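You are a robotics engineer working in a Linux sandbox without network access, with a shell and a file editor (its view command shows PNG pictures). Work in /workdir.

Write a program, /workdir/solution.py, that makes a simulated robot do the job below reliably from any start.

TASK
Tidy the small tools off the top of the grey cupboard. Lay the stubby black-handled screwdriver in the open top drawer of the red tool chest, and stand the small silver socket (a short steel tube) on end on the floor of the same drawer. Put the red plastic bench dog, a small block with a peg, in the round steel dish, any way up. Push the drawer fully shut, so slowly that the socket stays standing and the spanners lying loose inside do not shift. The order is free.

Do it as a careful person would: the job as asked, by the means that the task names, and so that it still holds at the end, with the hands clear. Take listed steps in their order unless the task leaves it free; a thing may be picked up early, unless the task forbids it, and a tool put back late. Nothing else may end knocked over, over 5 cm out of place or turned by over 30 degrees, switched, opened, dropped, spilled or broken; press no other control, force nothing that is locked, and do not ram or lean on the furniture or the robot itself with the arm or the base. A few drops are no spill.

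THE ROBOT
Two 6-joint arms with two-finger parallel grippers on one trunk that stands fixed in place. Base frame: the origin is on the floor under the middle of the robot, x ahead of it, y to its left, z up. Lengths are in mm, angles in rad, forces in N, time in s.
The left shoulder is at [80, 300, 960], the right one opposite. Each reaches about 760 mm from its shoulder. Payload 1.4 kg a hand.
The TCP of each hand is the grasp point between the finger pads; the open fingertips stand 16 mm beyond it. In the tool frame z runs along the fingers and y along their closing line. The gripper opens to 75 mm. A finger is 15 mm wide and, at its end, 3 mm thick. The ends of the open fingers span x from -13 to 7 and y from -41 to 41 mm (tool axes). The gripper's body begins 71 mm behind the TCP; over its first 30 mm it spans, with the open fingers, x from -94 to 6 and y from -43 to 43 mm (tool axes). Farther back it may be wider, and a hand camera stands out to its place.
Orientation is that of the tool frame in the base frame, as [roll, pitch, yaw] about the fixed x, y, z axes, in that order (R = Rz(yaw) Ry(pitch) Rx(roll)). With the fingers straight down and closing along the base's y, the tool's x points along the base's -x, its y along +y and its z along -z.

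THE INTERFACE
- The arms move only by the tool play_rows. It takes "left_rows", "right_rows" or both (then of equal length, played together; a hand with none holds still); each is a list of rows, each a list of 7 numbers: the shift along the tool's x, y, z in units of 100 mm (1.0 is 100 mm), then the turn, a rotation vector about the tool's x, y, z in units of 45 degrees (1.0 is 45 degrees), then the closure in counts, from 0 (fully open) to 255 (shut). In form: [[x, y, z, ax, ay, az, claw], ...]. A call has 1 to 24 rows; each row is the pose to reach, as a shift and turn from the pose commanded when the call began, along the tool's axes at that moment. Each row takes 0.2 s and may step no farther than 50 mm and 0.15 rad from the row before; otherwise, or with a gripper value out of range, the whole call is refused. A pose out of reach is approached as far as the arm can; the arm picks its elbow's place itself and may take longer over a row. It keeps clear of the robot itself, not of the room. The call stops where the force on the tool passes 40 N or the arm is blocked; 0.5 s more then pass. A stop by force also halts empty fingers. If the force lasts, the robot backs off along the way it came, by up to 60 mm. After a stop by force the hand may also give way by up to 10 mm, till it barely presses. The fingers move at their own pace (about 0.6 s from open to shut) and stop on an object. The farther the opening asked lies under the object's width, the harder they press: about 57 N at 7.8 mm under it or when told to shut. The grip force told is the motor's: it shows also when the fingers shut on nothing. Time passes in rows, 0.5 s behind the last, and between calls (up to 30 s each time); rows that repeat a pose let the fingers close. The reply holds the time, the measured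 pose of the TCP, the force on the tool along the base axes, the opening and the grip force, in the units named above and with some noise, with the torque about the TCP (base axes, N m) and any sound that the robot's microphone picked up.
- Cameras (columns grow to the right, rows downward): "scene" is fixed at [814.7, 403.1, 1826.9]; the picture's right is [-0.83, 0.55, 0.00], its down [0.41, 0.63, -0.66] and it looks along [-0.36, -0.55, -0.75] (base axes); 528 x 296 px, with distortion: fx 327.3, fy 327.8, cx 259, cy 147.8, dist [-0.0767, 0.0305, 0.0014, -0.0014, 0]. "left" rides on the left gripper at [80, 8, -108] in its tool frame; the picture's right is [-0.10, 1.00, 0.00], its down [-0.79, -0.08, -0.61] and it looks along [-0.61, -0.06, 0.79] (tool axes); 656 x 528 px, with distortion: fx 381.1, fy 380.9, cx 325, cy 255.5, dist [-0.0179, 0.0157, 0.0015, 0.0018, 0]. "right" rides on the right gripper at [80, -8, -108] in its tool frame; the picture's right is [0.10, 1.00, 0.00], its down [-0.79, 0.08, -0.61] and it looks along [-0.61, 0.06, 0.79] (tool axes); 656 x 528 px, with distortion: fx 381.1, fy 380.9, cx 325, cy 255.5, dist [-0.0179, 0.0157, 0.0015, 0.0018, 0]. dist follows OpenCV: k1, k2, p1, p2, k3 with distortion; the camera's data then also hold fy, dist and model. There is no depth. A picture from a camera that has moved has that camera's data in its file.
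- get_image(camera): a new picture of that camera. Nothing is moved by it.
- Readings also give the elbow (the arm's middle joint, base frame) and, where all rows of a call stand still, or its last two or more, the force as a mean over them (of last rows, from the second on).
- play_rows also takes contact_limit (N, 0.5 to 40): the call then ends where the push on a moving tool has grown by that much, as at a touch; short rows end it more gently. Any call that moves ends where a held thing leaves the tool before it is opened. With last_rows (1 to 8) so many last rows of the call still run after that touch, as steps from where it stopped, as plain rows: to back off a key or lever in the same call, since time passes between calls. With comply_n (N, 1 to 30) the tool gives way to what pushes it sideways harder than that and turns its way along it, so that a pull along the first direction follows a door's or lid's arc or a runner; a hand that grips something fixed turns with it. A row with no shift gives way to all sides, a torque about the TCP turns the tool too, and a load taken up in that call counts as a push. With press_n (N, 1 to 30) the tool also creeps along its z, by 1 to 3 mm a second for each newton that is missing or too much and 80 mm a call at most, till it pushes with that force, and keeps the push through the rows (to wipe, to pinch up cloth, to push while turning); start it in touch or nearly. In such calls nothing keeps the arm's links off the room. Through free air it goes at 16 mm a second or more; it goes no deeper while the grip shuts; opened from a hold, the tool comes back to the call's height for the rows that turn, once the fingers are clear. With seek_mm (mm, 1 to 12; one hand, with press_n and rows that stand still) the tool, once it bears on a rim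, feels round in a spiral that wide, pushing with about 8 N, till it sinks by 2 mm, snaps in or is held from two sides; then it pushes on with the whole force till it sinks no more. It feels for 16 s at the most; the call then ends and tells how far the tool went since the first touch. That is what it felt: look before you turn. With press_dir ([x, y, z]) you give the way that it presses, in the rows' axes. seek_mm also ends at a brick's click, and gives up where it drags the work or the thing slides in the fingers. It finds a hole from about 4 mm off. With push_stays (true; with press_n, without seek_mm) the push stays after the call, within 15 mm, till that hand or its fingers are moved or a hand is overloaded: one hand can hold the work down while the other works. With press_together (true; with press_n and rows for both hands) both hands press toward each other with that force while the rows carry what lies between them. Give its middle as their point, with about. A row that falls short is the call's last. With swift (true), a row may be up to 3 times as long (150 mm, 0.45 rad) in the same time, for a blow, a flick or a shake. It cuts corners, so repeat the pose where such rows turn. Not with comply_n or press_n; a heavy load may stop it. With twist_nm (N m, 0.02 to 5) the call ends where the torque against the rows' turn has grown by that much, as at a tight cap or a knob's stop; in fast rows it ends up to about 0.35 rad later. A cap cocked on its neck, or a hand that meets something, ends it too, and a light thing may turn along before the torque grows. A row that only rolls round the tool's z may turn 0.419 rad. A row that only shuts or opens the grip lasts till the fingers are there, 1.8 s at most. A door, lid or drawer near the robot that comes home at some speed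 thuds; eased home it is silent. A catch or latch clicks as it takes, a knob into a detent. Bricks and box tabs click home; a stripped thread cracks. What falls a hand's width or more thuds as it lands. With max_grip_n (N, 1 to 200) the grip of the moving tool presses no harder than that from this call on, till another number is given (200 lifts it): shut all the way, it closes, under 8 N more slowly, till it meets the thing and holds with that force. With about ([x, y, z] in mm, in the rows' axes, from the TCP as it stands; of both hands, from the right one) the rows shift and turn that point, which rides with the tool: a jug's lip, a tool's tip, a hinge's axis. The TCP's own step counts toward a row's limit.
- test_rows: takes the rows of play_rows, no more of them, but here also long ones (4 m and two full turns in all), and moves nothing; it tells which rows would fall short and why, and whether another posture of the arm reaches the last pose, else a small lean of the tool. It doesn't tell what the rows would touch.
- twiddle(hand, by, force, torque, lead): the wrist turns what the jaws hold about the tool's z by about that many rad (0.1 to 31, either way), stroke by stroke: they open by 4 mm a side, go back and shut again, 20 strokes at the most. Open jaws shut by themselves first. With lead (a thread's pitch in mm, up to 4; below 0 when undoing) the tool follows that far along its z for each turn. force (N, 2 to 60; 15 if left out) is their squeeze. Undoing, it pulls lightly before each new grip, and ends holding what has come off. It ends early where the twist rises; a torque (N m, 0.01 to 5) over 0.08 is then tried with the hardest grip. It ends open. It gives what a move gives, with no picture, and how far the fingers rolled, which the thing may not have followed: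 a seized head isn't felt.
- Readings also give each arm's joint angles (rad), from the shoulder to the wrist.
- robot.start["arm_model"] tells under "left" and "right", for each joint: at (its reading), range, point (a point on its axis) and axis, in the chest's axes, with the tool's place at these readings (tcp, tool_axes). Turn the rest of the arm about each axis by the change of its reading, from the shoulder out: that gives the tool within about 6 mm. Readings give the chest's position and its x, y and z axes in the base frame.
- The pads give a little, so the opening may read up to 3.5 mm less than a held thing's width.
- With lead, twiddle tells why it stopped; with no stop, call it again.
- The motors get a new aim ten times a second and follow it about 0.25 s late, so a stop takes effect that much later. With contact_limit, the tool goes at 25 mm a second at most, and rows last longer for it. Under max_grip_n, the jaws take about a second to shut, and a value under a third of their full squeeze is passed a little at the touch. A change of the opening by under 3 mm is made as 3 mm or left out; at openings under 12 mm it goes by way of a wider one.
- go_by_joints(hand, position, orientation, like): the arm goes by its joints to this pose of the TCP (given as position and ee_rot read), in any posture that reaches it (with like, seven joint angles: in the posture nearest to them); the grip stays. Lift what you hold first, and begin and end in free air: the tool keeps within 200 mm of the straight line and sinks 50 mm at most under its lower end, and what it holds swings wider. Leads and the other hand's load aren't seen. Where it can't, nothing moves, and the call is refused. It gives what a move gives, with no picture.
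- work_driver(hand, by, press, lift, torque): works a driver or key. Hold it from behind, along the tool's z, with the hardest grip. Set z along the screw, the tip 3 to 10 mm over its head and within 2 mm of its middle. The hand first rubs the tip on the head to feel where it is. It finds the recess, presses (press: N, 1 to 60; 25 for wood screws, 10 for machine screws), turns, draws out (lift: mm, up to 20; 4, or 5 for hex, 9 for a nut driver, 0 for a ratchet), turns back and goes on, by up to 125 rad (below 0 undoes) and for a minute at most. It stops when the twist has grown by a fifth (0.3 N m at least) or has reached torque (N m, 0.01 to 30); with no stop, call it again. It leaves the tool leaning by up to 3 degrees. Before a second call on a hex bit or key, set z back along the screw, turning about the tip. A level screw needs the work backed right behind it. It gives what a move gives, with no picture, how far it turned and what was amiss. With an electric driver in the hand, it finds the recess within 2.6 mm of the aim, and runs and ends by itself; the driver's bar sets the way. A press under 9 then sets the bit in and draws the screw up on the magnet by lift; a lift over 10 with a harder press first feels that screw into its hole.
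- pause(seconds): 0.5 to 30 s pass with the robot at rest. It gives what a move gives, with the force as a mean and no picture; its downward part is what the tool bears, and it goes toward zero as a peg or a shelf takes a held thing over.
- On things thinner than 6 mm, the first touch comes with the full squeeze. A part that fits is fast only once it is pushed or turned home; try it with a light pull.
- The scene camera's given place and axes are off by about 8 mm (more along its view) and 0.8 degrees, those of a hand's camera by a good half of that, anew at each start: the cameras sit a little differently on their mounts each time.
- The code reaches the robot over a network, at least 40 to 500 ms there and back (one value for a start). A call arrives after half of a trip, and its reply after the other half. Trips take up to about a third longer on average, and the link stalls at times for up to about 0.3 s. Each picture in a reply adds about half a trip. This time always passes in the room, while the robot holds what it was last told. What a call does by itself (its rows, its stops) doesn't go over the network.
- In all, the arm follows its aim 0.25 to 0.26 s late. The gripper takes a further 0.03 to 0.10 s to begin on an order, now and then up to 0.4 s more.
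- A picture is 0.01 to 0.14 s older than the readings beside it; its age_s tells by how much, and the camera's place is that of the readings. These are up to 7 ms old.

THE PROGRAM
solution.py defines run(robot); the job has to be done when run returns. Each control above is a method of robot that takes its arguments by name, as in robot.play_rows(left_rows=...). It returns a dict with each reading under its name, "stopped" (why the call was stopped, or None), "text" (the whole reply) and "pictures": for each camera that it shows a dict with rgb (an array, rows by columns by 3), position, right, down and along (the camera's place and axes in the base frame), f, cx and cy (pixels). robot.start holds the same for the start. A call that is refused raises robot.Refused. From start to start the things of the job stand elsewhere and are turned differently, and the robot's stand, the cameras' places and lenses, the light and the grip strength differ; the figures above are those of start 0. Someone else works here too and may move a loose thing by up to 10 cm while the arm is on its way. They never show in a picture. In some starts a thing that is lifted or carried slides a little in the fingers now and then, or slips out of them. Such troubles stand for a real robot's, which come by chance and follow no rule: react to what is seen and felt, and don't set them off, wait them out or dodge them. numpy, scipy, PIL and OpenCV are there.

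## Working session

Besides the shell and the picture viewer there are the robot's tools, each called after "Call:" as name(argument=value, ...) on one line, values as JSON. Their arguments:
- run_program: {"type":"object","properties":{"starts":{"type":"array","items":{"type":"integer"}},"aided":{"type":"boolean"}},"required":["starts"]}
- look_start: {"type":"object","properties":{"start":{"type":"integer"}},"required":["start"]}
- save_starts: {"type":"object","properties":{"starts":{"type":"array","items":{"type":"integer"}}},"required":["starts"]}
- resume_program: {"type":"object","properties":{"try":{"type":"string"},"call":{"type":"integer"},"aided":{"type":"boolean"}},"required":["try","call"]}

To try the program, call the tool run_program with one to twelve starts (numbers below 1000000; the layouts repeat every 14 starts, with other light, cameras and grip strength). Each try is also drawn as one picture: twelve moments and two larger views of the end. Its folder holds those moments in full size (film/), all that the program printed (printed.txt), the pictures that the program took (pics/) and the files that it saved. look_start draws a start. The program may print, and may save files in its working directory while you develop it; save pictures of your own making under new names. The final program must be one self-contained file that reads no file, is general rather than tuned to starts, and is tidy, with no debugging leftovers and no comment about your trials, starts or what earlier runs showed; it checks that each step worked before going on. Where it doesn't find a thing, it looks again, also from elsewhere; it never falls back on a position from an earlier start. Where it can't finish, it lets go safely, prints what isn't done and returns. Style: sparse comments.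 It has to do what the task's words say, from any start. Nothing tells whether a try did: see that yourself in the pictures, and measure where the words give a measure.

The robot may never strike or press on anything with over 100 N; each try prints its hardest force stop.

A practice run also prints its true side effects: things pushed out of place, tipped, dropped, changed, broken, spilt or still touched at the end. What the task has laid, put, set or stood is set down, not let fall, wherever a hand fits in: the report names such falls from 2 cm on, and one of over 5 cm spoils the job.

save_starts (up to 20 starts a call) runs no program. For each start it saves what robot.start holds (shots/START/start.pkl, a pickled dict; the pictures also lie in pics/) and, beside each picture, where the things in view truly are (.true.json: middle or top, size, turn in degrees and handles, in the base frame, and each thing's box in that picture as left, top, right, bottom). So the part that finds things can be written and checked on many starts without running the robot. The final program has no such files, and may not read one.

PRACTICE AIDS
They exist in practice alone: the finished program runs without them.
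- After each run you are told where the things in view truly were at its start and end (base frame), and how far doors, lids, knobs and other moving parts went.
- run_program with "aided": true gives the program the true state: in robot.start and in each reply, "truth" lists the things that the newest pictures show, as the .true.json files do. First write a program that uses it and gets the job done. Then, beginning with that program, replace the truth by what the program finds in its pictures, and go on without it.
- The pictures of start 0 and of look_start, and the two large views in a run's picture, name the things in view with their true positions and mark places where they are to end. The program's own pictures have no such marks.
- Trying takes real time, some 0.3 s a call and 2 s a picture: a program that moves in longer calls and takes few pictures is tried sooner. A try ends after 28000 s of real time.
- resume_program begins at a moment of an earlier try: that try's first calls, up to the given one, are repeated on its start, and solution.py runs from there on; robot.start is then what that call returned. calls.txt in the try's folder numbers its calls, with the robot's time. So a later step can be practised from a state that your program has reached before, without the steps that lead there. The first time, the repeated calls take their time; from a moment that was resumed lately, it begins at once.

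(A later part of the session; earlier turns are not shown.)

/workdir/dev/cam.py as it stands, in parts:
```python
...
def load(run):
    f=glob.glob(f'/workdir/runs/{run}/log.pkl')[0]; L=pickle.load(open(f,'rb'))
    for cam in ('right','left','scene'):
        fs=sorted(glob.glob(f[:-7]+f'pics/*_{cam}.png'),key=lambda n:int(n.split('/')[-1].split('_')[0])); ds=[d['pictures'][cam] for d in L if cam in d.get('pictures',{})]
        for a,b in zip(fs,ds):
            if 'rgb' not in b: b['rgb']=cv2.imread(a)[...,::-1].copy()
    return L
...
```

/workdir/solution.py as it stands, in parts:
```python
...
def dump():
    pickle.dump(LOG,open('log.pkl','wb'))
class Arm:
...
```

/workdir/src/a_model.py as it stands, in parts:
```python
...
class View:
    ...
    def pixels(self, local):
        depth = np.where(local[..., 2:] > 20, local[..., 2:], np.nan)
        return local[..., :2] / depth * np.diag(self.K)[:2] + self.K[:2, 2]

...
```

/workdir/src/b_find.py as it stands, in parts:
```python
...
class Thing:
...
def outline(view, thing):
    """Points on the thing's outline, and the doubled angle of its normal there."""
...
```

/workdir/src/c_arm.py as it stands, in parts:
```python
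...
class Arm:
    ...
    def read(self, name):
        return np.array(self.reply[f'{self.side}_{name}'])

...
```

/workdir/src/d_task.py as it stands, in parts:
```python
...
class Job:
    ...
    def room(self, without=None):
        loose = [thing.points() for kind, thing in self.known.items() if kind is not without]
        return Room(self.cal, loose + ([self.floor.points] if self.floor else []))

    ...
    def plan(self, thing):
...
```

```bash
cd /workdir; cat > dev/hook.py <<'E'


import pickle, time, traceback
np.set_printoptions(suppress=True, linewidth=220, precision=2)
DEV = dict(log=[], n=0, t=0, truth={}, t0=time.time())
TRUE = {'socket': 'thirteen millimetre socket', 'screwdriver': 'stubby screwdriver', 'bench dog': 'bench dog', 'dish': 'steel parts dish'}
def note(*a):
    print(f"[{DEV['n']} {DEV['t']:.0f}s cpu{time.process_time():.0f}]", *a, file=open('notes.txt', 'a'))
def _show(v): return np.ascontiguousarray(np.uint8((v.rgb[..., ::-1] / 255) ** .7 * 255))
def _dots(im, uv, col, r=12):
    for w in uv[np.isfinite(uv).all(-1)]:
        if np.abs(w).max() < 3000: cv2.circle(im, np.int32(w * 16), r, col, -1, cv2.LINE_AA, 4)
def seen(v, cal):
    v.n = getattr(v, 'n', DEV['n'])
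    d = dict(v.__dict__); d['rgb'] = d['grey'] = d['clear'] = None; d['cache'] = {}
    DEV['log'].append(dict(tag='view', view=d, cal={k: x for k, x in cal.__dict__.items() if k != 'kin'}))
def seen_floor(F):
    cv2.imwrite(f"floor{DEV['n']}.jpg", np.uint8(F.room.clip(0, 50) * 5))
def found(kind, th, views):
    s = ''
    if th is not None:
        T = DEV['truth']; t = T.get(TRUE[kind.name])
        if t and 'o' in DEV:
            p = np.array(t['centre']) - DEV['o']
            c = th.p + th.R @ {'screwdriver': [0, 0, 25.5], 'bench dog': [0, 0, -11]}.get(kind.name, [0, 0, 0])
            s = f"err {(c - p).round(1)} tilt {t.get('tilt')}"
        v = views[-1]; im = _show(v); o = outline(v, th)
        if o: _dots(im, v.pixels(o[0]), (0, 255, 0), 10)
        cv2.imwrite(f"found{DEV['n']:03d}_{kind.name[:4]}.jpg", im)
    note('found', kind.name, *([] if th is None else [f'{th.score:.2f}', th.p.round(1), f'yaw {th.yaw:.0f} rest {th.rest}', s]))
class Spy:
    def __init__(s, robot):
        s.robot, s.start, s.Refused = robot, robot.start, robot.Refused; s.keep('start', {}, robot.start)
    def keep(s, name, kw, r):
        d = dict(r); d['pictures'] = {k: {a: b for a, b in v.items() if a != 'rgb'} for k, v in d.get('pictures', {}).items()}
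        DEV['log'].append(dict(d, tag=name, kw=kw, n=DEV['n'])); DEV['t'] = r.get('time', DEV['t'])
        for t in r.get('truth', []):
            DEV['truth'][t['name']] = t
            if t['name'] == 'top tool chest drawer' and 'o' not in DEV: h = t['handles'][0]; DEV['o'] = np.array([h[0] - 206, h[1] + 750, 0.])
        for line in r.get('text', '').split('\n'):
            if name != 'start' and any(w in line.lower() for w in ('sound', 'thud', 'click', 'left the', 'slip', 'heard')): note('TEXT', line[:200])
    def __getattr__(s, name):
        def call(**kw):
            r = getattr(s.robot, name)(**kw); DEV['n'] += 1; s.keep(name, kw, r); return r
        return call
_picture = Arm.picture
def _pic(self):
    v = _picture(self); v.n = DEV['n']; return v
Arm.picture = _pic
_run = run
def run(robot):
    try: _run(Spy(robot))
    except Exception: print(traceback.format_exc()[-900:])
    finally: note('end'); pickle.dump(DEV['log'], open('log.pkl', 'wb'))
E
cat > dev/build.sh <<'E'
cd /workdir
if [ "$1" = final ]; then cat src/[a-d]_*.py | grep -v '#dev$' > solution.py; else cat src/[a-d]_*.py dev/hook.py $1 > solution.py; fi
python3 -m py_compile solution.py
E
sh dev/build.sh; cat > dev/t10.py <<'E'
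import sys,time,glob,pickle
sys.path.insert(0,'/workdir/dev'); import cam as _cam
exec(open('/workdir/solution.py').read())
def note(*a): print(*a)
L=_cam.load('006_start15')
class Rb: start=L[0]
job=Job(Rb); job.cal.x[14]=250
class Fl:
    points=np.zeros((0,3))
    def room_at(s,p): return np.minimum(np.minimum(p[...,0]-258,-450-p[...,1]),p[...,1]+686).clip(0)
job.floor=Fl(); job.known[DISH]=Thing(DISH,np.array([610,60,921.]))
for th in (Thing(SOCKET,np.array([540,-200,914.])),Thing(SCREWDRIVER,np.array([650,-200,917.8]),100),Thing(SCREWDRIVER,np.array([720,-200,917.8]),100),Thing(SCREWDRIVER,np.array([650,-200,917.8]),10),Thing(DOG,np.array([756,-67,931.5]),-156),Thing(DOG,np.array([704,-25,912.6]),30,1)):
    t=time.time()
    try: job.plan(th)
    except Failed as e: print(e)
    print(round(time.time()-t,1))
E
python3 dev/t10.py
```

```text
destination 0.08 [ 384. -624.  852.] 300 53
grasp socket 0.09 18 48 [-0.26  0.   -0.97] [2.07 0.   7.73]
3.2
destination 0.84 [ 336. -624.  852.] 290 41
grasp screwdriver 5.09 35 49 [ 0.   -0.38 -0.92] [ 0.96  0.19 10.8 ]
8.0
destination 2.61 [ 408. -600.  852.] 310 64
grasp screwdriver 10.19 5.6 19.6 [ 0.    0.71 -0.71] [-49.68   4.     7.  ]
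4.8
destination 0.5 [ 408. -588.  852.] 310 51
grasp screwdriver 0.98 35 65 [-0.59  0.   -0.81] [0.74 0.   3.32]
4.5
the bench dog is out of reach
11.4
the bench dog is out of reach
0.2
```

```bash
cd /workdir; wc -l src/*.py dev/*.py; cat src/a_model.py
```

```text
   346 src/a_model.py
   181 src/b_find.py
   184 src/c_arm.py
   365 src/d_task.py
    51 dev/ba.py
    93 dev/ba2.py
    62 dev/base.py
    61 dev/cam.py
    16 dev/crops.py
    14 dev/e1.py
    23 dev/e2.py
    12 dev/e3.py
    23 dev/e4.py
    10 dev/f1.py
    11 dev/f2.py
    14 dev/f3.py
    16 dev/f4.py
    46 dev/f5.py
    54 dev/hook.py
    31 dev/kin.py
    25 dev/lines.py
    14 dev/mont.py
    51 dev/off.py
    25 dev/plot2.py
    20 dev/plotrays.py
    10 dev/t1.py
    16 dev/t10.py
    21 dev/t2.py
    27 dev/t3.py
    32 dev/t4.py
    33 dev/t5.py
     8 dev/t6.py
    35 dev/t7.py
    19 dev/t8.py
     6 dev/t9.py
  1955 total
"""Tidies the screwdriver and the socket into the drawer and the bench dog into the dish.

All places are in the furniture's frame (mm, z up, x into the furniture). The robot's place in it
and the arm's own errors are found by matching the furniture's edges in the hand camera's pictures.
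"""
import itertools

import cv2
import numpy as np
from scipy.spatial import ConvexHull, cKDTree
from scipy.spatial.transform import Rotation

UP = np.array([0., 0., 1.])

# Furniture
TOP_Z, FLOOR_Z = 900., 852.
TOP_X, TOP_Y = (497., 968.), (-354., 390.)
CHEST_X, CHEST_Y, CHEST_Z = 488., (-1092., -408.), 972.
DRAWER_Y, NEAR_HALF, WALL_Z, FRONT_Z = (-1050., -450.), (-780., -450.), 909., 931.
HANDLE_X, HANDLE_Z, INSIDE_X = 456., (898., 928.), 508.  # of the shut drawer

# Edge: its axis, a point on it, its extent, channel (0 grey, 1 red), brighter side, on the drawer
EDGES = [
    (1, (497.7, 0, 899.2), (-354, 390), 0, None, 0),
    (1, (999.6, 0, 887.4), (-354, 390), 0, None, 0),
    (0, (0, -354.4, 899.8), (497, 970), 0, None, 0),
    (0, (0, -331.3, 900), (497, 970), 0, None, 0),
    (1, (497.2, 0, 873.9), (-330, 370), 0, None, 0),
    (2, (496.8, 19.2, 0), (100, 875), 0, None, 0),
    (2, (496.9, -327.6, 0), (100, 875), 0, None, 0),
    (1, (494.8, 0, 970.2), (-1085, -416), 0, (-1, 0, -1), 0),
    (1, (494.4, 0, 971), (-1085, -416), 1, (-1, 0, -1), 0),
    (1, (488.1, 0, 932.9), (-1060, -440), 0, (1, 0, 1), 0),
    (1, (487.7, 0, 933.1), (-1060, -440), 1, (1, 0, 1), 0),
    (0, (0, -416.8, 970.3), (493, 950), 0, (0, 1, -.5), 0),
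    (0, (0, -417.5, 969.8), (493, 950), 1, (0, 1, -.5), 0),
    (1, (488.1, 0, 968.6), (-1090, -410), 0, (1, 0, 1), 0),
    (0, (0, -409.1, 969.6), (487, 950), 0, (0, -1, .5), 0),
    (1, (488.1, 0, 954), (-1090, -410), 0, None, 0),
    (0, (0, -408.8, 955), (487, 950), 0, None, 0),
    (0, (0, -445.9, 908.4), (260, 480), 0, None, 0),
    (1, (489.9, 0, 930.1), (-1040, -460), 1, (1, 0, .5), 1),
    (1, (488.7, 0, 929), (-1040, -460), 0, (-1, 0, -.5), 1),
    (1, (504.1, 0, 930.3), (-1060, -440), 1, (-1, 0, -.5), 1),
]

# Hand, in tool axes; a finger's y counts outward from its pad
TIP, WRIST = np.array([0., 0., 16.]), np.array([-44., 0., -166.])
FINGER = np.array([(-94, 0, -49), (-75, 0, -45), (-45, 0, -24.2), (-18.6, 0, .4), (-4.4, 0, 16), (5.9, 0, 16),
                   (6.8, 2.2, 15.9), (6.9, 7, -11.2), (7.1, 18, -38), (7, 24, -58)])


def turn(vector):
    return Rotation.from_rotvec(vector).as_matrix()


def yaw_turn(degrees):
    return turn(np.multiply.outer(np.radians(degrees), UP))


def unit(v):
    return v / np.linalg.norm(v, axis=-1, keepdims=True)


def tool_turn(azimuth, lean, roll=0.):
    """Fingers down, then leaned toward the azimuth and rolled about themselves (degrees)."""
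    leaned = turn(np.multiply.outer(np.radians(lean), [0, -1, 0]))
    return yaw_turn(azimuth) @ leaned @ np.diag([-1., 1., -1.]) @ yaw_turn(roll)


def grid(*axes):
    return np.stack(np.meshgrid(*axes, indexing='ij'), -1).reshape(-1, len(axes)).astype(float)


def along(points, step):
    """Points at most a step apart on a polyline."""
    pieces = [np.linspace(a, b, int(np.linalg.norm(b - a) / step) + 1, endpoint=False)
              for a, b in zip(points, points[1:])]
    return np.concatenate(pieces + [points[-1:]])


def sample(image, uv):
    """Bilinear lookup, zero outside the picture."""
    flat = np.float32(np.nan_to_num(uv, nan=-9).clip(-9, 9999).reshape(-1, 2))
    padded = np.resize(flat, (-(-len(flat) // 512), 512, 2))
    values = cv2.remap(image, padded, None, cv2.INTER_LINEAR).reshape((-1,) + image.shape[2:])
    return values[:len(flat)].reshape(uv.shape[:-1] + image.shape[2:])


class Kinematics:
    JOINTS = [0, 1, 3, 4, 5, 6]

    def __init__(self, start, side):
        model, chest = start['arm_model'][side], np.array(start['chest position'])
        self.at = np.array(model['at'])[self.JOINTS]
        self.low, self.high = np.array(model['range'])[self.JOINTS].T + [[.03], [-.03]]
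        self.low[2] = .36
        self.points = np.array(model['point'])[self.JOINTS] + chest
        self.axes = unit(np.array(model['axis'])[self.JOINTS])
        self.tcp = np.array(model['tcp']) + chest
        self.tool = Rotation.from_matrix(np.array(model['tool_axes']).T).as_matrix()

    def forward(self, q):
        """TCP, tool axes, and the joints' points and axes; q may hold many postures."""
        R, t, points, axes = np.broadcast_to(np.eye(3), q.shape[:-1] + (3, 3)), 0., [], []
        for i in range(6):
            points.append(R @ self.points[i] + t)
            axes.append(R @ self.axes[i])
            R = R @ turn(np.multiply.outer(q[..., i] - self.at[i], self.axes[i]))
            t = points[-1] - R @ self.points[i]
        return R @ self.tcp + t, R @ self.tool, np.stack(points, -2), np.stack(axes, -2)

    def inverse(self, p, R, offsets, start=None, lever=200.):
        """Joint readings for one or many poses, and whether they reach them; a short lever lets the tool lean."""
        q = np.tile([0, .6, 1.4, .6, 1.57, 0] if start is None else start, p.shape[:-1] + (1,))
        if start is None:
            wrist = p + R @ WRIST - self.points[0]
            q[..., 0] = np.arctan2(wrist[..., 1], wrist[..., 0]) * self.axes[0, 2]
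        for _ in range(22):
            p1, R1, points, axes = self.forward(q + offsets)
            twist = Rotation.from_matrix(R @ np.swapaxes(R1, -1, -2)).as_rotvec()
            error = np.concatenate([p - p1, lever * twist], -1)[..., None]
            if np.abs(error).max() < .05:
                break
            J = np.concatenate([np.cross(axes, p1[..., None, :] - points), lever * axes], -1)
            pull = J @ error
            held = ((q <= self.low) & (pull[..., 0] < 0)) | ((q >= self.high) & (pull[..., 0] > 0))
            damping = np.where(held, 1e9, 20)[..., None] * np.eye(6)
            step = np.linalg.solve(J @ np.swapaxes(J, -1, -2) + damping, pull)[..., 0]
            q = np.clip(q + step / np.maximum(1, np.abs(step).max(-1, keepdims=True) / .5), self.low, self.high)
        return q, np.abs(error).max((-1, -2)) < .5


class View:
    """A hand camera's picture, freed of distortion; R and p, its pose, are set by the calibration."""

    def __init__(self, picture, q, opening, tool_p, tool_R):
        self.K = np.array([[picture['f'], 0, picture['cx']], [0, picture['fy'], picture['cy']], [0, 0, 1]])
        self.rgb = cv2.undistort(picture['rgb'], self.K, np.array(picture['dist'], float)).astype('f4')
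        self.grey = self.rgb.mean(2)
        axes = np.array([picture['right'], picture['down'], picture['along']]).T
        self.mount_R = Rotation.from_matrix(tool_R.T @ axes).as_matrix()
        self.mount_p = tool_R.T @ (picture['position'] - tool_p)
        self.q, self.opening, self.play = q, opening, np.zeros(6)
        self.R = self.p = self.clear = None
        self.cache = {}

    def pixels(self, local):
        depth = np.where(local[..., 2:] > 20, local[..., 2:], np.nan)
        return local[..., :2] / depth * np.diag(self.K)[:2] + self.K[:2, 2]

    def project(self, points):
        return self.pixels((points - self.p) @ self.R)

    def project_hand(self, points, shift):
        return self.pixels((points - self.mount_p - shift) @ self.mount_R)

    def finger(self, points, sign):
        return (points + [0, self.opening / 2, 0]) * [1, sign, 1]

    def mask_hand(self, shift):
        mask = np.ones(self.grey.shape, 'u1')
        parts = [self.finger(np.r_[part, [[7, 0, -58], [-55, 0, -58]]], sign)
                 for part in (FINGER[2:8], FINGER[7:]) for sign in (-1, 1)]
        for part in parts + [grid([-94, 8], [-48, 48], [-58, -100])]:
            cv2.fillConvexPoly(mask, cv2.convexHull(np.int32(self.project_hand(part, shift))), 0)
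        self.clear = np.float32(cv2.erode(mask, np.ones((11, 11)), borderValue=0))

    def segments(self):
        """Straight edges: the rays to their ends (camera axes), their lengths and channels."""
        if 'segments' not in self.cache:
            red = self.rgb[..., 0] - 1.15 * self.rgb[..., 1:].max(2)
            ends, channel = [np.zeros((0, 2, 2))], []
            for k, (image, blur, quantum) in enumerate([(self.grey, .6, 1.), (red.clip(0) + 9, .9, 2.)]):
                detector = cv2.createLineSegmentDetector(cv2.LSD_REFINE_STD, .8, blur, quantum)
                found = detector.detect(np.uint8(np.sqrt(255 * image.clip(0, 255))))[0]
                if found is not None:
                    ends.append(found.reshape(-1, 2, 2) + .125)
                    channel += [k] * len(found)
            ends = np.concatenate(ends)
            length = np.linalg.norm(ends[:, 0] - ends[:, 1], axis=1)
            keep = (length > 18) & (sample(self.clear, ends.mean(1)) > .5)
            rays = unit(np.dstack([ends, np.ones((len(ends), 2))]) @ np.linalg.inv(self.K).T)
            self.cache['segments'] = rays[keep], length[keep], np.array(channel)[keep]
        return self.cache['segments']


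class Calibration:
    """Joint offsets (6), camera turn (3) and base tilt (2) in degrees; base place (3), drawer travel (1)."""
    SPREAD = np.array([2, .6, .6, 2, 2, 2, .5, .5, .5, .4, .7, 100, 100, 5, 200])
    PLAY = np.array([.16, .12, .06, .2, .25, .15])

    def __init__(self, kinematics):
        self.kin = kinematics
        self.x, self.prior = np.zeros(15), np.zeros(15)
        self.information = np.diag(self.SPREAD ** -2.)
        self.shift = np.zeros(3)

    @property
    def base(self):
        return self.kin.points[0] + self.x[11:14]

    @property
    def travel(self):
        return self.x[14]

    def tilt(self):
        return turn(np.radians([self.x[9], self.x[10], 0]))

    def pose(self, q, play=0.):
        """The true pose of the tool at these joint readings, and the joints' points and axes."""
        p, R, points, axes = self.kin.forward(q + np.radians(self.x[:6] + play))
        tilt, root = self.tilt(), self.kin.points[0]
        return (p - root) @ tilt.T + self.base, tilt @ R, (points - root) @ tilt.T + self.base, axes @ tilt.T

    def joints(self, p, R, **options):
        """The joint readings that truly give these poses, and whether they can be reached."""
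        tilt, offsets = self.tilt(), np.radians(self.x[:6])
        return self.kin.inverse((p - self.base) @ tilt + self.kin.points[0], tilt.T @ R, offsets, **options)

    def place(self, view):
        """Sets the view's pose; returns its turn and shift per unit of x."""
        p, R, points, axes = self.pose(view.q, view.play)
        view.tool_p, view.tool_R, tip = p, R, p + R @ TIP
        mounted = R @ turn(np.radians(self.x[6:9]))
        view.R, view.p = mounted @ view.mount_R, tip + mounted @ (view.mount_p + self.shift - TIP)
        axes, points = np.r_[axes, R.T, np.eye(3)[:2]], np.r_[points, [tip] * 3, [self.base] * 2]
        J = np.zeros((7, 15))
        J[:6, :11] = np.radians(np.c_[axes, np.cross(axes, view.p - points)]).T
        J[3:, 11:] = np.eye(4)
        return J

    def find_fingers(self, views):
        """Finds how the camera sits on the hand from the outline of the open fingers."""
        edge = along(FINGER[2:9], 1.5)
        view = views[0]
        for step, blur in ((1.5, 2.5), (.5, 1.2), (.2, .8)):
            slope = 0
            for v in views:
                smooth = cv2.GaussianBlur(np.log(v.grey + 12), (0, 0), blur)
                g = np.dstack(np.gradient(smooth)[::-1]) * blur
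                slope = slope + g / (.1 + np.linalg.norm(g, axis=2, keepdims=True))
            shifts = self.shift + step * grid(*[np.arange(-7, 8)] * 3) @ (view.mount_R * [1, 1, 1.7]).T
            score = 0
            for sign in (-1, 1):
                uv = view.project_hand(view.finger(edge, sign), shifts[:, None])
                outward = unit(np.gradient(uv, axis=1))[..., ::-1] * [sign, -sign]
                score = score + (sample(slope, uv) * outward).sum(2).mean(1)
            self.shift = shifts[score.argmax()]
        return score.max() / 2 / len(views)

    def misfit(self, view, edge, shifts=np.zeros(3)):
        """The segments that run like an edge, how far (px) their ends lie off it, and whether within its extent."""
        axis, point, (low, high), channel, bright, moves = edge
        rays, length, channels = view.segments()
        rays = rays @ view.R.T
        planes = unit(np.cross(rays[:, 0], rays[:, 1]))
        like = (channels == channel) & (np.abs(planes[:, axis]) < .02 + 1 / length)
        k = np.nonzero(like & (planes @ bright < 0) if bright else like)[0]
        rays, eye = rays[k], (view.p + shifts)[..., None, None, :]
        toward = (point - eye - [moves * self.travel, 0, 0]) * (np.arange(3) != axis)
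        normal = np.cross(unit(toward), np.eye(3)[axis])
        nearness = np.maximum((rays * toward).sum(-1) / (toward * toward).sum(-1), 1e-9)
        at = eye[..., axis] + rays[..., axis] / nearness
        inside = (at.min(-1) > low - 10) & (at.max(-1) < high + 10)
        return k, (rays * normal).sum(-1) * view.K[0, 0], inside, normal[..., 0, 0, :], nearness

    def support(self, views, edges, shifts, tolerance):
        """How much of the pictures' edges the model explains, for each shift of the robot."""
        total = np.zeros(len(shifts))
        for view, edge in itertools.product(views, edges):
            k, off, inside, _, _ = self.misfit(view, edge, shifts)
            total += np.sqrt((inside * np.exp(-(off ** 2).mean(-1) / tolerance ** 2)) @ view.segments()[1][k])
        return total

    def equations(self, view, tolerance, edges):
        """Normal equations in the view's turn, its shift and the drawer's travel."""
        rays, length, channels = view.segments()
        rays, f = rays @ view.R.T, view.K[0, 0]
        J, error, best = np.zeros((len(rays), 2, 7)), np.zeros((len(rays), 2)), np.full(len(rays), float(tolerance))
        for edge in edges:
            k, off, inside, normal, nearness = self.misfit(view, edge)
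            better = inside & (np.abs(off).max(1) < best[k])
            k = k[better]
            best[k], error[k] = np.abs(off[better]).max(1), off[better]
            J[k, :, :3] = np.cross(rays[k], normal) * f
            J[k, :, 3:] = np.r_[normal, edge[5] * normal[0]] * nearness[better, :, None] * f
        matched = best < tolerance
        weight = (matched * np.minimum(length, 120) / 40)[:, None] / (1 + (2 * error / tolerance) ** 2)
        view.matched = length[matched].sum()
        # Other edges still tell the turn, since most run along an axis of the room.
        k = ~matched & (channels == 0) & (length > 25)
        planes = unit(np.cross(rays[k, 0], rays[k, 1]))
        axes = np.eye(3)[np.abs(planes).argmin(1)]
        variance = (2.4 / length[k] ** 1.5 + .002) ** 2 + (tolerance / 1000) ** 2
        J[k, 0, :3], error[k, 0] = np.cross(planes, axes), (planes * axes).sum(1)
        weight[k, 0] = np.minimum(length[k], 120) / 120 / variance / (1 + error[k, 0] ** 2 / variance / 2) ** 2
        J, weight = J.reshape(-1, 7), weight.ravel()
        return J.T @ (J * weight[:, None]), J.T @ (weight * error.ravel())

    def adjust(self, views, tolerances, edges=EDGES, keep=False):
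        """Fits x and each view's joint play; with keep, the result is the prior of later fits."""
        for tolerance in tolerances:
            H, g, plays = self.information.copy(), self.information @ (self.x - self.prior), []
            for view in views:
                J = self.place(view)
                h, b = self.equations(view, tolerance, edges)
                h, b = J.T @ h @ J, J.T @ b
                inverse = np.linalg.inv(h[:6, :6] + np.diag(self.PLAY ** -2))
                gain, rest = inverse @ h[:6], inverse @ (b[:6] + view.play / self.PLAY ** 2)
                H += h - h[:, :6] @ gain
                g += b - h[:, :6] @ rest
                plays.append((gain, rest))
            step = -np.linalg.solve(H, g)
            self.x = self.x + step
            for view, (gain, rest) in zip(views, plays):
                view.play = view.play - rest - gain @ step
                self.place(view)
        if keep:
            self.prior, self.information = self.x, H

    def locate(self, views):
        """Finds the furniture in the first views; tells whether its edges were all there."""
        self.x = self.prior = np.zeros(15)
        self.information = np.diag(self.SPREAD ** -2.)
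        fingers = self.find_fingers(views)
        for view in views:
            view.play = np.zeros(6)
            view.mask_hand(self.shift)
        self.adjust(views, (80, 60, 40, 30, 20, 12, 8, 5, 3, 2), edges=[])
        fixed, moving = ([e for e in EDGES if e[5] == k] for k in (0, 1))
        shifts = grid(*[np.arange(-150, 151, 6)] * 2, [0])
        best = shifts[self.support(views, fixed, shifts, 6).argmax()]
        shifts = best + grid(*[np.arange(-12, 13, 3)] * 3)
        self.x = self.x + np.r_[np.zeros(11), shifts[self.support(views, fixed, shifts, 3).argmax()], 0]
        self.adjust(views, (9, 7, 5, 4, 3), edges=fixed)
        travels = np.arange(0., 400, 2)
        support = self.support(views, moving, np.outer(travels, [1, 0, 0]), 8)
        self.x[14] = travels[support.argmax()]
        self.adjust(views, (10, 7, 5, 4, 3, 2.5, 2), keep=True)
        self.quality = fingers, support.max(), [self.support(views, [e for e in fixed if e[0] == k], np.zeros((1, 3)), 2)[0] for k in (0, 1)]
        return fingers > .2 and support.max() > 20 and min(self.quality[2]) > 40

    def register(self, view, edges=EDGES):
        view.mask_hand(self.shift)
        self.adjust([view], (9, 7, 5, 4, 3, 2.5, 2), edges, keep=True)
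```

```bash
cd /workdir; cat src/b_find.py src/c_arm.py
```

```text
def lathe(profile, count=24):
    """Points on rings about z; the profile lists (z, radius)."""
    angles = np.linspace(0, 2 * np.pi, count, endpoint=False)
    return np.array([(r * np.cos(a), r * np.sin(a), z) for z, r in profile for a in angles])


def skin(part):
    """Points about 5 mm apart on the edges of a convex part."""
    if np.ptp(part[:, 2]) == 0:
        return part
    faces = ConvexHull(part).simplices
    points = np.concatenate([along(part[[a, b, c, a]], 5) for a, b, c in faces])
    return points[np.unique(np.floor(points / 4), axis=0, return_index=True)[1]]


class Kind:
    """A thing's convex parts, the groups of them whose outlines show, and the ways it can rest."""

    def __init__(self, name, parts, groups, rests, enough, tint=None):
        self.name, self.parts, self.groups, self.enough, self.tint = name, parts, groups, enough, tint
        self.points = np.concatenate([skin(part) for part in parts])
        self.rests = [(turn(np.radians(tilt)), symmetry) for tilt, symmetry in rests]


# A rest is a tilt from the thing's own axes and the yaw after which it looks the same again.
SOCKET = Kind('socket', [lathe([(-14, 9), (14, 9)]), lathe([(14, 8.6)]), lathe([(14, 7.2)])],
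              [[0], [1], [2]], [((0, 0, 0), 0), ((0, 90, 0), 360)], .33)
SCREWDRIVER = Kind('screwdriver',
                   [lathe([(-21, 6), (-19, 12), (-16, 17), (-8, 17.8), (8, 16.8), (16, 14.3), (21, 12)]),
                    lathe([(21, 12), (26, 13.8), (28, 13), (30, 9)]), lathe([(30, 2.8), (69, 2.8), (73, 1)])],
                   [[0, 1, 2], [0, 1]], [((0, 96.5, 0), 360)], .3, 'dark')
DOG = Kind('bench dog', [grid([-21.5, 21.5], [-12.6, 12.6], [-8.7, 9.5]), lathe([(-31.5, 9.3), (-8.7, 9.3)])],
           [[0, 1]], [((0, 0, 0), 180), ((90, 0, 0), 360), ((0, 90, 0), 360), ((180, 0, 0), 180)], .33, 'orange')
DISH = Kind('dish', [lathe([(-21, 58), (20, 74)], 48), lathe([(20, 73)], 48), lathe([(-7, 61.5)], 48)],
            [[0], [1], [1, 2]], [((0, 0, 0), 0)], .27)
DISH_FLOOR = 14.


class Thing:
    def __init__(self, kind, p, yaw=0., rest=0, ground=TOP_Z, score=0.):
        self.kind, self.p, self.yaw, self.rest, self.ground, self.score = kind, p, yaw, rest, ground, score
        self.R = yaw_turn(yaw) @ kind.rests[rest][0]
        self.height = -(np.concatenate(kind.parts) @ self.R[2]).min()

    def moved(self, shift, yaw, score=0.):
        return Thing(self.kind, self.p + shift, self.yaw + yaw, self.rest, self.ground, score)

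    def points(self):
        return self.kind.points @ self.R.T + self.p


def tint_image(view, tint):
    if tint not in view.cache:
        if tint == 'orange':
            smooth = cv2.GaussianBlur(view.rgb, (0, 0), .6)
            level = (smooth[..., 0] - smooth[..., 1:].max(2)) / (smooth[..., 0] + 10)
            view.cache[tint] = (level / .25 - .4).clip(0, 1)
        else:
            smooth = cv2.GaussianBlur(view.grey, (0, 0), 2) + 1
            view.cache[tint] = (3.5 - 5 * smooth / cv2.dilate(smooth, np.ones((121, 121)))).clip(0, 1)
    return view.cache[tint]


def edge_image(view, blur):
    """The edges' direction as a doubled angle, scaled toward one where they stand out of the grain."""
    if blur not in view.cache:
        gy, gx = np.gradient(cv2.GaussianBlur(np.sqrt(view.rgb + 4), (0, 0), blur), axis=(0, 1))
        xx, yy, xy = (gx * gx).sum(2), (gy * gy).sum(2), (gx * gy).sum(2)
        strength = xx + yy + 1e-9
        level = np.sqrt(strength / (6 * np.median(strength) + .01 / blur ** 2))
        scale = level ** 2 / (1 + level) ** 2 / strength * view.clear
        view.cache[blur] = np.float32(np.dstack([(xx - yy) * scale, 2 * xy * scale, view.clear]))
    return view.cache[blur]


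def outline(view, thing):
    """Points on the thing's outline, and the doubled angle of its normal there."""
    parts = [view.project(part @ thing.R.T + thing.p) for part in thing.kind.parts]
    every = np.concatenate(parts)
    low, size = every.min(0), np.ptp(every, axis=0).max()
    if not size < 900 or (low > view.grey.shape[::-1]).any() or (low + size < 0).any():
        return None
    scale, points, tangents = 236 / size, [], []
    for group in thing.kind.groups:
        mask = np.zeros((240, 240), 'u1')
        for i in group:
            cv2.fillConvexPoly(mask, cv2.convexHull(np.int32(((parts[i] - low) * scale + 2) * 16)), 1, shift=4)
        ring = max(cv2.findContours(mask, cv2.RETR_EXTERNAL, cv2.CHAIN_APPROX_NONE)[0], key=len)[:, 0]
        points.append(ring[::8])
        tangents.append((np.roll(ring, -5, 0) - np.roll(ring, 5, 0))[::8])
    angle = 2 * np.arctan2(*np.concatenate(tangents).T[::-1])
    points = (np.concatenate(points) - 2) / scale + low
    depth = (thing.p - view.p) @ view.R[:, 2]
    local = np.c_[(points - view.K[:2, 2]) / np.diag(view.K)[:2], np.ones(len(points))] * depth
    return local, -np.c_[np.cos(angle), np.sin(angle)]


def match(views, thing, shifts, blur):
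    """How well the pictures' edges follow the thing's outline, for each shift of it."""
    total, seen = np.zeros(len(shifts)), np.zeros(len(shifts))
    for view in views:
        shape = outline(view, thing)
        if shape:
            found = sample(edge_image(view, blur), view.pixels(shape[0] + (shifts @ view.R)[:, None]))
            total += (found[..., :2] * shape[1]).sum(2).mean(1)
            seen += found[..., 2].mean(1)
    return total / np.maximum(seen + .2, .8)


def tinted(views, tint, places):
    total, seen = 0, 1e-3
    for view in views:
        uv = view.project(places)
        clear = sample(view.clear, uv)
        total, seen = total + clear * (sample(tint_image(view, tint), uv) if tint else 1), seen + clear
    return total / seen


def refine(views, thing):
    for step, swing, blur in ((2, 7, 2), (1.5, 5, 1.2), (1, 3, 1.2), (.6, 2, .8), (.4, 1, .8)):
        shifts = step * grid(range(-2, 3), range(-2, 3), [-.7, 0, .7])
        lifted = (thing.p[2] + shifts[:, 2] - thing.ground - thing.height) ** 2 / 900
        trials = []
        for yaw in (0, -swing, swing) if thing.kind.rests[thing.rest][1] else (0,):
            score = match(views, thing.moved(0, yaw), shifts, blur) - lifted
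            trials.append(thing.moved(shifts[score.argmax()], yaw, score.max()))
        thing = max(trials, key=lambda t: t.score)
    return thing


def search(views, kind, cells, rests=None):
    """The best fit of a thing that rests within 15 mm of one of the cells (points on the ground)."""
    shifts = grid(*[np.arange(-15, 16, 2.5)] * 2, [0])
    fits = []
    for rest in rests or range(len(kind.rests)):
        trials = []
        for cell in cells:
            thing = Thing(kind, cell, 0, rest, cell[2])
            thing.p = cell + thing.height * UP
            on_dark = kind.tint == 'dark' and not TOP_Z <= cell[2] < FRONT_Z
            near = shifts[tinted(views, None if on_dark else kind.tint, thing.p + shifts) > .5]
            for yaw in np.arange(0, kind.rests[rest][1] or 1, 15.) if len(near) else []:
                score = match(views, thing.moved(0, yaw), near, 2)
                trials.append(thing.moved(near[score.argmax()], yaw, score.max()))
        fits += [refine(views, t) for t in sorted(trials, key=lambda t: -t.score)[:6]]
    return max(fits, key=lambda t: t.score, default=None)


def cells_in(x, y, z):
    return grid(*[np.linspace(low + 15, high - 15, int((high - low) / 30) + 1) for low, high in (x, y)], [z])


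class Floor:
    """A plan of the open drawer's floor, with the distance from each place to whatever lies there."""
    STEP = 1.5

    def __init__(self, views, travel):
        self.corner = np.array([INSIDE_X - travel, NEAR_HALF[0]])
        xs, ys = np.arange(self.corner[0], CHEST_X + 60, self.STEP), np.arange(*NEAR_HALF, self.STEP)
        places = grid(xs, ys, [FLOOR_Z + 4]).reshape(len(xs), len(ys), 3)
        seen, busy = np.zeros((2,) + places.shape[:2], bool)
        disc = cv2.getStructuringElement(cv2.MORPH_ELLIPSE, (21, 21))
        for view in views:
            uv, toward = view.project(places), view.p - places
            at_front, at_wall = (places + toward * (z + 2 - FLOOR_Z) / toward[..., 2:] for z in (FRONT_Z, WALL_Z))
            visible = (sample(view.clear, uv) > .9) & (at_wall[..., 1] < DRAWER_Y[1] - 2)
            visible &= (at_front[..., 0] > self.corner[0]) & (at_front[..., 0] < CHEST_X - 4)
            plan = sample(cv2.GaussianBlur(np.log(view.rgb.max(2) + 20), (0, 0), .8), uv)
            for level in (plan, -plan):
                lowest = cv2.erode(np.where(visible, level, np.float32(9)), disc)
                contrast = (level - cv2.dilate(np.where(visible, lowest, np.float32(-9)), disc)) * visible
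                busy |= cv2.morphologyEx(contrast, cv2.MORPH_OPEN, np.ones((2, 2))) > .27
            seen |= visible
        free = np.pad(np.uint8(seen & ~busy), 1)
        self.room = cv2.distanceTransform(free, cv2.DIST_L2, 5)[1:-1, 1:-1] * self.STEP
        self.points = places[busy][::5] + 3 * UP

    def room_at(self, points):
        return sample(self.room, ((points[..., :2] - self.corner) / self.STEP)[..., ::-1])


class Failed(Exception):
    pass


def hand_points(opening, side):
    """Points on the hand in tool axes, each with the margin that it should keep."""
    far, near = along(FINGER[:6], 6), along(FINGER[5:], 6)
    plate = np.concatenate([along(np.array([p, [6, 0, p[2]]]), 14) for p in far[::2]] + [far])
    back = plate + np.outer(np.interp(-plate[:, 2], -FINGER[6:, 2], FINGER[6:, 1]), [0, 1, 0])
    finger = np.r_[plate, back, near * [1, 0, 1], near] + [0, opening / 2, 0]
    body = np.r_[grid(np.linspace(-94, 8, 6), np.linspace(-48, 48, 7), [-58, -100]),
                 lathe([(z, 45) for z in range(-130, -280, -30)], 10) + [-44, 0, 0]]
    camera = np.array([(x, y, z) for x, z in ((30, -112), (52, -112), (74, -104), (88, -104), (100, -121), (84, -136))
                       for y in (-6, 8, 22)]) * [1, 1 if side == 'left' else -1, 1]
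    points = np.r_[finger, finger * [1, -1, 1], body, camera]
    return np.c_[points, np.interp(-points[:, 2], [-16, 60], [1, 6])]


def placed(points, p, R):
    return points[..., :3] @ np.swapaxes(R, -1, -2) + p[..., None, :]


class Room:
    """What the hand has to keep clear of."""

    def __init__(self, calibration, loose=()):
        back, (x, y) = calibration.travel, calibration.x[11:13]
        self.boxes = np.array([
            [(TOP_X[0], TOP_Y[0], 0), (1000, TOP_Y[1], TOP_Z)],
            [(CHEST_X, CHEST_Y[0], 0), (1000, CHEST_Y[1], CHEST_Z)],
            [(HANDLE_X - back, DRAWER_Y[0], 0), (CHEST_X, DRAWER_Y[1] + 16, FLOOR_Z)],
            [(INSIDE_X - back, DRAWER_Y[1], 0), (CHEST_X, DRAWER_Y[1] + 16, WALL_Z)],
            [(HANDLE_X - back, DRAWER_Y[0], 0), (INSIDE_X - back, DRAWER_Y[1] + 18, FRONT_Z)],
            [(x - 200, y - 400, 0), (x + 140, y + 400, 890)]], float)
        self.loose = [cKDTree(points) for points in loose if len(points)]

    def clearance(self, points, p, R):
        """By how much the hand's points keep more than their margins, in each pose."""
        world = placed(points, p, R)
        least = np.full(world.shape[:-1], 40.)
        for low, high in self.boxes:
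            out = np.maximum(low - world, world - high)
            least = np.minimum(least, np.linalg.norm(out.clip(0), axis=-1) + out.max(-1).clip(None, 0))
        for tree in self.loose:
            near = ((world > tree.mins - 30) & (world < tree.maxes + 30)).all(-1)
            least[near] = np.minimum(least[near], tree.query(world[near], distance_upper_bound=40)[0] - 5)
        return (least - points[:, 3]).min(-1)


class Arm:
    def __init__(self, robot, side):
        self.robot, self.side, self.reply = robot, side, robot.start
        self.kin = Kinematics(robot.start, side)
        self.cal = Calibration(self.kin)
        self.aim, self.claw, self.aim_known = self.q, 0, False

    def read(self, name):
        return np.array(self.reply[f'{self.side}_{name}'])

    @property
    def q(self):
        return self.read('joint angles')[Kinematics.JOINTS]

    @property
    def opening(self):
        return float(self.read('opening'))

    def pose(self):
        return self.cal.pose(self.q)[:2]

    def picture(self):
        picture = self.robot.get_image(camera=self.side)['pictures'][self.side]
        tool = Rotation.from_euler('xyz', self.read('ee_rot')).as_matrix()
        return View(picture, self.q, self.opening, self.read('position'), tool)

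    def play(self, postures):
        """One call; tells whether it ran to its end."""
        (p0, R0), (p, R) = self.kin.forward(self.aim)[:2], self.kin.forward(postures)[:2]
        turns = Rotation.from_matrix(R0.T @ R).as_rotvec() / (np.pi / 4)
        rows = np.c_[(p - p0) @ R0 / 100, turns, np.full(len(p), self.claw)]
        self.reply = self.robot.play_rows(**{self.side + '_rows': rows.tolist()})
        ended = not self.reply['stopped'] and 'out of reach' not in self.reply['text']
        if not ended: note('STOP', self.reply['text'][:400])  #dev
        self.aim, self.aim_known = (postures[-1], self.aim_known) if ended else (self.q, False)
        return ended

    def follow(self, postures, speed=160.):
        """Moves along a path in joint space, easing in and out, at this peak speed (mm/s)."""
        path = along(np.vstack([self.aim, postures]).clip(self.kin.low - .02, self.kin.high + .02), .005)
        path[0] = self.aim
        p, R = self.kin.forward(path)[:2]
        turns = Rotation.from_matrix(np.swapaxes(R[:-1], 1, 2) @ R[1:]).magnitude()
        rows = np.maximum(np.linalg.norm(np.diff(p, axis=0), axis=1) / (.2 * speed), turns / .12)
        rows = np.r_[0, np.cumsum(np.maximum(rows, np.abs(np.diff(path, axis=0)).max(1) / .12) + 1e-9)]
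        calls = int(rows[-1] / 14) + 1
        count = int(rows[-1] / calls * np.pi / 2) + 1
        eased = np.r_[.5 - .5 * np.cos(np.linspace(0, np.pi, count + 1)[1:]), 1]
        for call in range(calls):
            at = (call + eased) / calls * rows[-1]
            if not self.play(np.stack([np.interp(at, rows, joint) for joint in path.T], 1)):
                return False
        return True

    def reset_aim(self):
        """After a stop the commanded pose is not known; in free air this sets it anew."""
        if not self.aim_known:
            p, R = self.kin.forward(self.aim)[:2]
            angles = Rotation.from_matrix(R).as_euler('xyz')
            self.reply = self.robot.go_by_joints(hand=self.side, position=p.tolist(), orientation=angles.tolist(),
                                                 like=self.read('joint angles').tolist())
            self.aim_known = not self.reply['stopped']

    def grip(self, opening):
        self.claw = round(255 * (1 - np.clip(opening / 75, 0, 1)))
        self.play(np.tile(self.aim, (4, 1)))

    def shift_to(self, p, R, speed=60., lever=200.):
        """A straight move by as much as the measured pose lacks, which takes out the joints' lag."""
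        p0, R0 = self.pose()
        part = np.linspace(0, 1, int(np.linalg.norm(p - p0) / 15) + 2)[1:, None]
        turns = R0 @ turn(part * Rotation.from_matrix(R0.T @ R).as_rotvec())
        q = self.cal.joints(p0 + part * (p - p0), turns, start=self.q, lever=lever)[0]
        return self.follow(q + (self.aim - self.q).clip(-.06, .06), speed)

    def settle(self, p, R, tolerance=1.2, tries=3):
        for _ in range(tries):
            now, turned = self.pose()
            if np.linalg.norm(p - now) < tolerance and Rotation.from_matrix(turned.T @ R).magnitude() < .02:
                break
            if not self.shift_to(p, R, 40):
                return False
        return True

    def rise(self, q, height):
        """Postures from q straight up to this height; the tool leans where the wrist needs it."""
        path, (p, R) = [q], self.cal.pose(q)[:2]
        for z in np.arange(height, p[2] + 5, -30)[::-1]:
            path.append(self.cal.joints(np.r_[p[:2], z], R, start=path[-1], lever=40.)[0])
        return path

    def travel(self, goal, points, room):
        """Goes to a posture by the lowest path that keeps clear."""
        if not self.aim_known:
            self.follow(self.rise(self.aim, 1010), 80)
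            self.reset_aim()
        best = -np.inf, None
        for height in (0, 950, 975, 1000, 1025, 1050, 1080):
            path = np.array(self.rise(self.aim, height) + self.rise(goal, height)[::-1])
            p, R = self.cal.pose(along(path, .02))[:2]
            clearance = room.clearance(points, p, R)
            way = np.r_[0, np.cumsum(np.linalg.norm(np.diff(p, axis=0), axis=1))]
            wanted = np.minimum(clearance[0] + (way - 60).clip(0) / 5, clearance[-1] + (way[-1] - way - 60).clip(0) / 5)
            spare = (clearance - np.minimum(wanted - 1, 18)).min()
            best = max(best, (spare, path), key=lambda pair: pair[0])
            if spare >= 0:
                break
        note('travel', height, round(best[0], 1))  #dev
        return self.follow(best[1])

    def choose(self, p, R, cost, points, room, backs=(0,), count=1):
        """The cheapest poses that are in reach and clear, also when drawn back along the tool by these amounts."""
        span = np.linalg.norm(p + R @ WRIST - self.cal.base - 45 * UP, axis=1)
        order = [i for i in np.argsort(cost) if np.isfinite(cost[i]) and 200 < span[i] < 640]
        found = []
        for first in range(0, len(order), 600):
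            k = np.array(order[first:first + 600])
            if len(found) >= count and cost[k[0]] > found[count - 1][0]:
                break
            extra = np.zeros(len(k))
            for back in backs[::-1]:
                at = p[k] - back * R[k, :, 2]
                q, good = self.cal.joints(at, R[k])
                k, q, at, extra = k[good], q[good], at[good], extra[good]
                clearance = room.clearance(points, at, R[k])
                limit = np.minimum(q - self.kin.low, self.kin.high - q).min(1)
                extra = np.maximum(extra, (5 - clearance).clip(0) ** 2 / 16 + 8 * (.12 - limit).clip(0))
                k, q, extra = k[clearance > -3], q[clearance > -3], extra[clearance > -3]
                if not len(k):
                    break
            found += [(cost[i] + e + abs(posture[4] - np.pi / 2), i, posture) for i, e, posture in zip(k, extra, q)]
            found.sort(key=lambda item: item[0])
        return found[:count]
```

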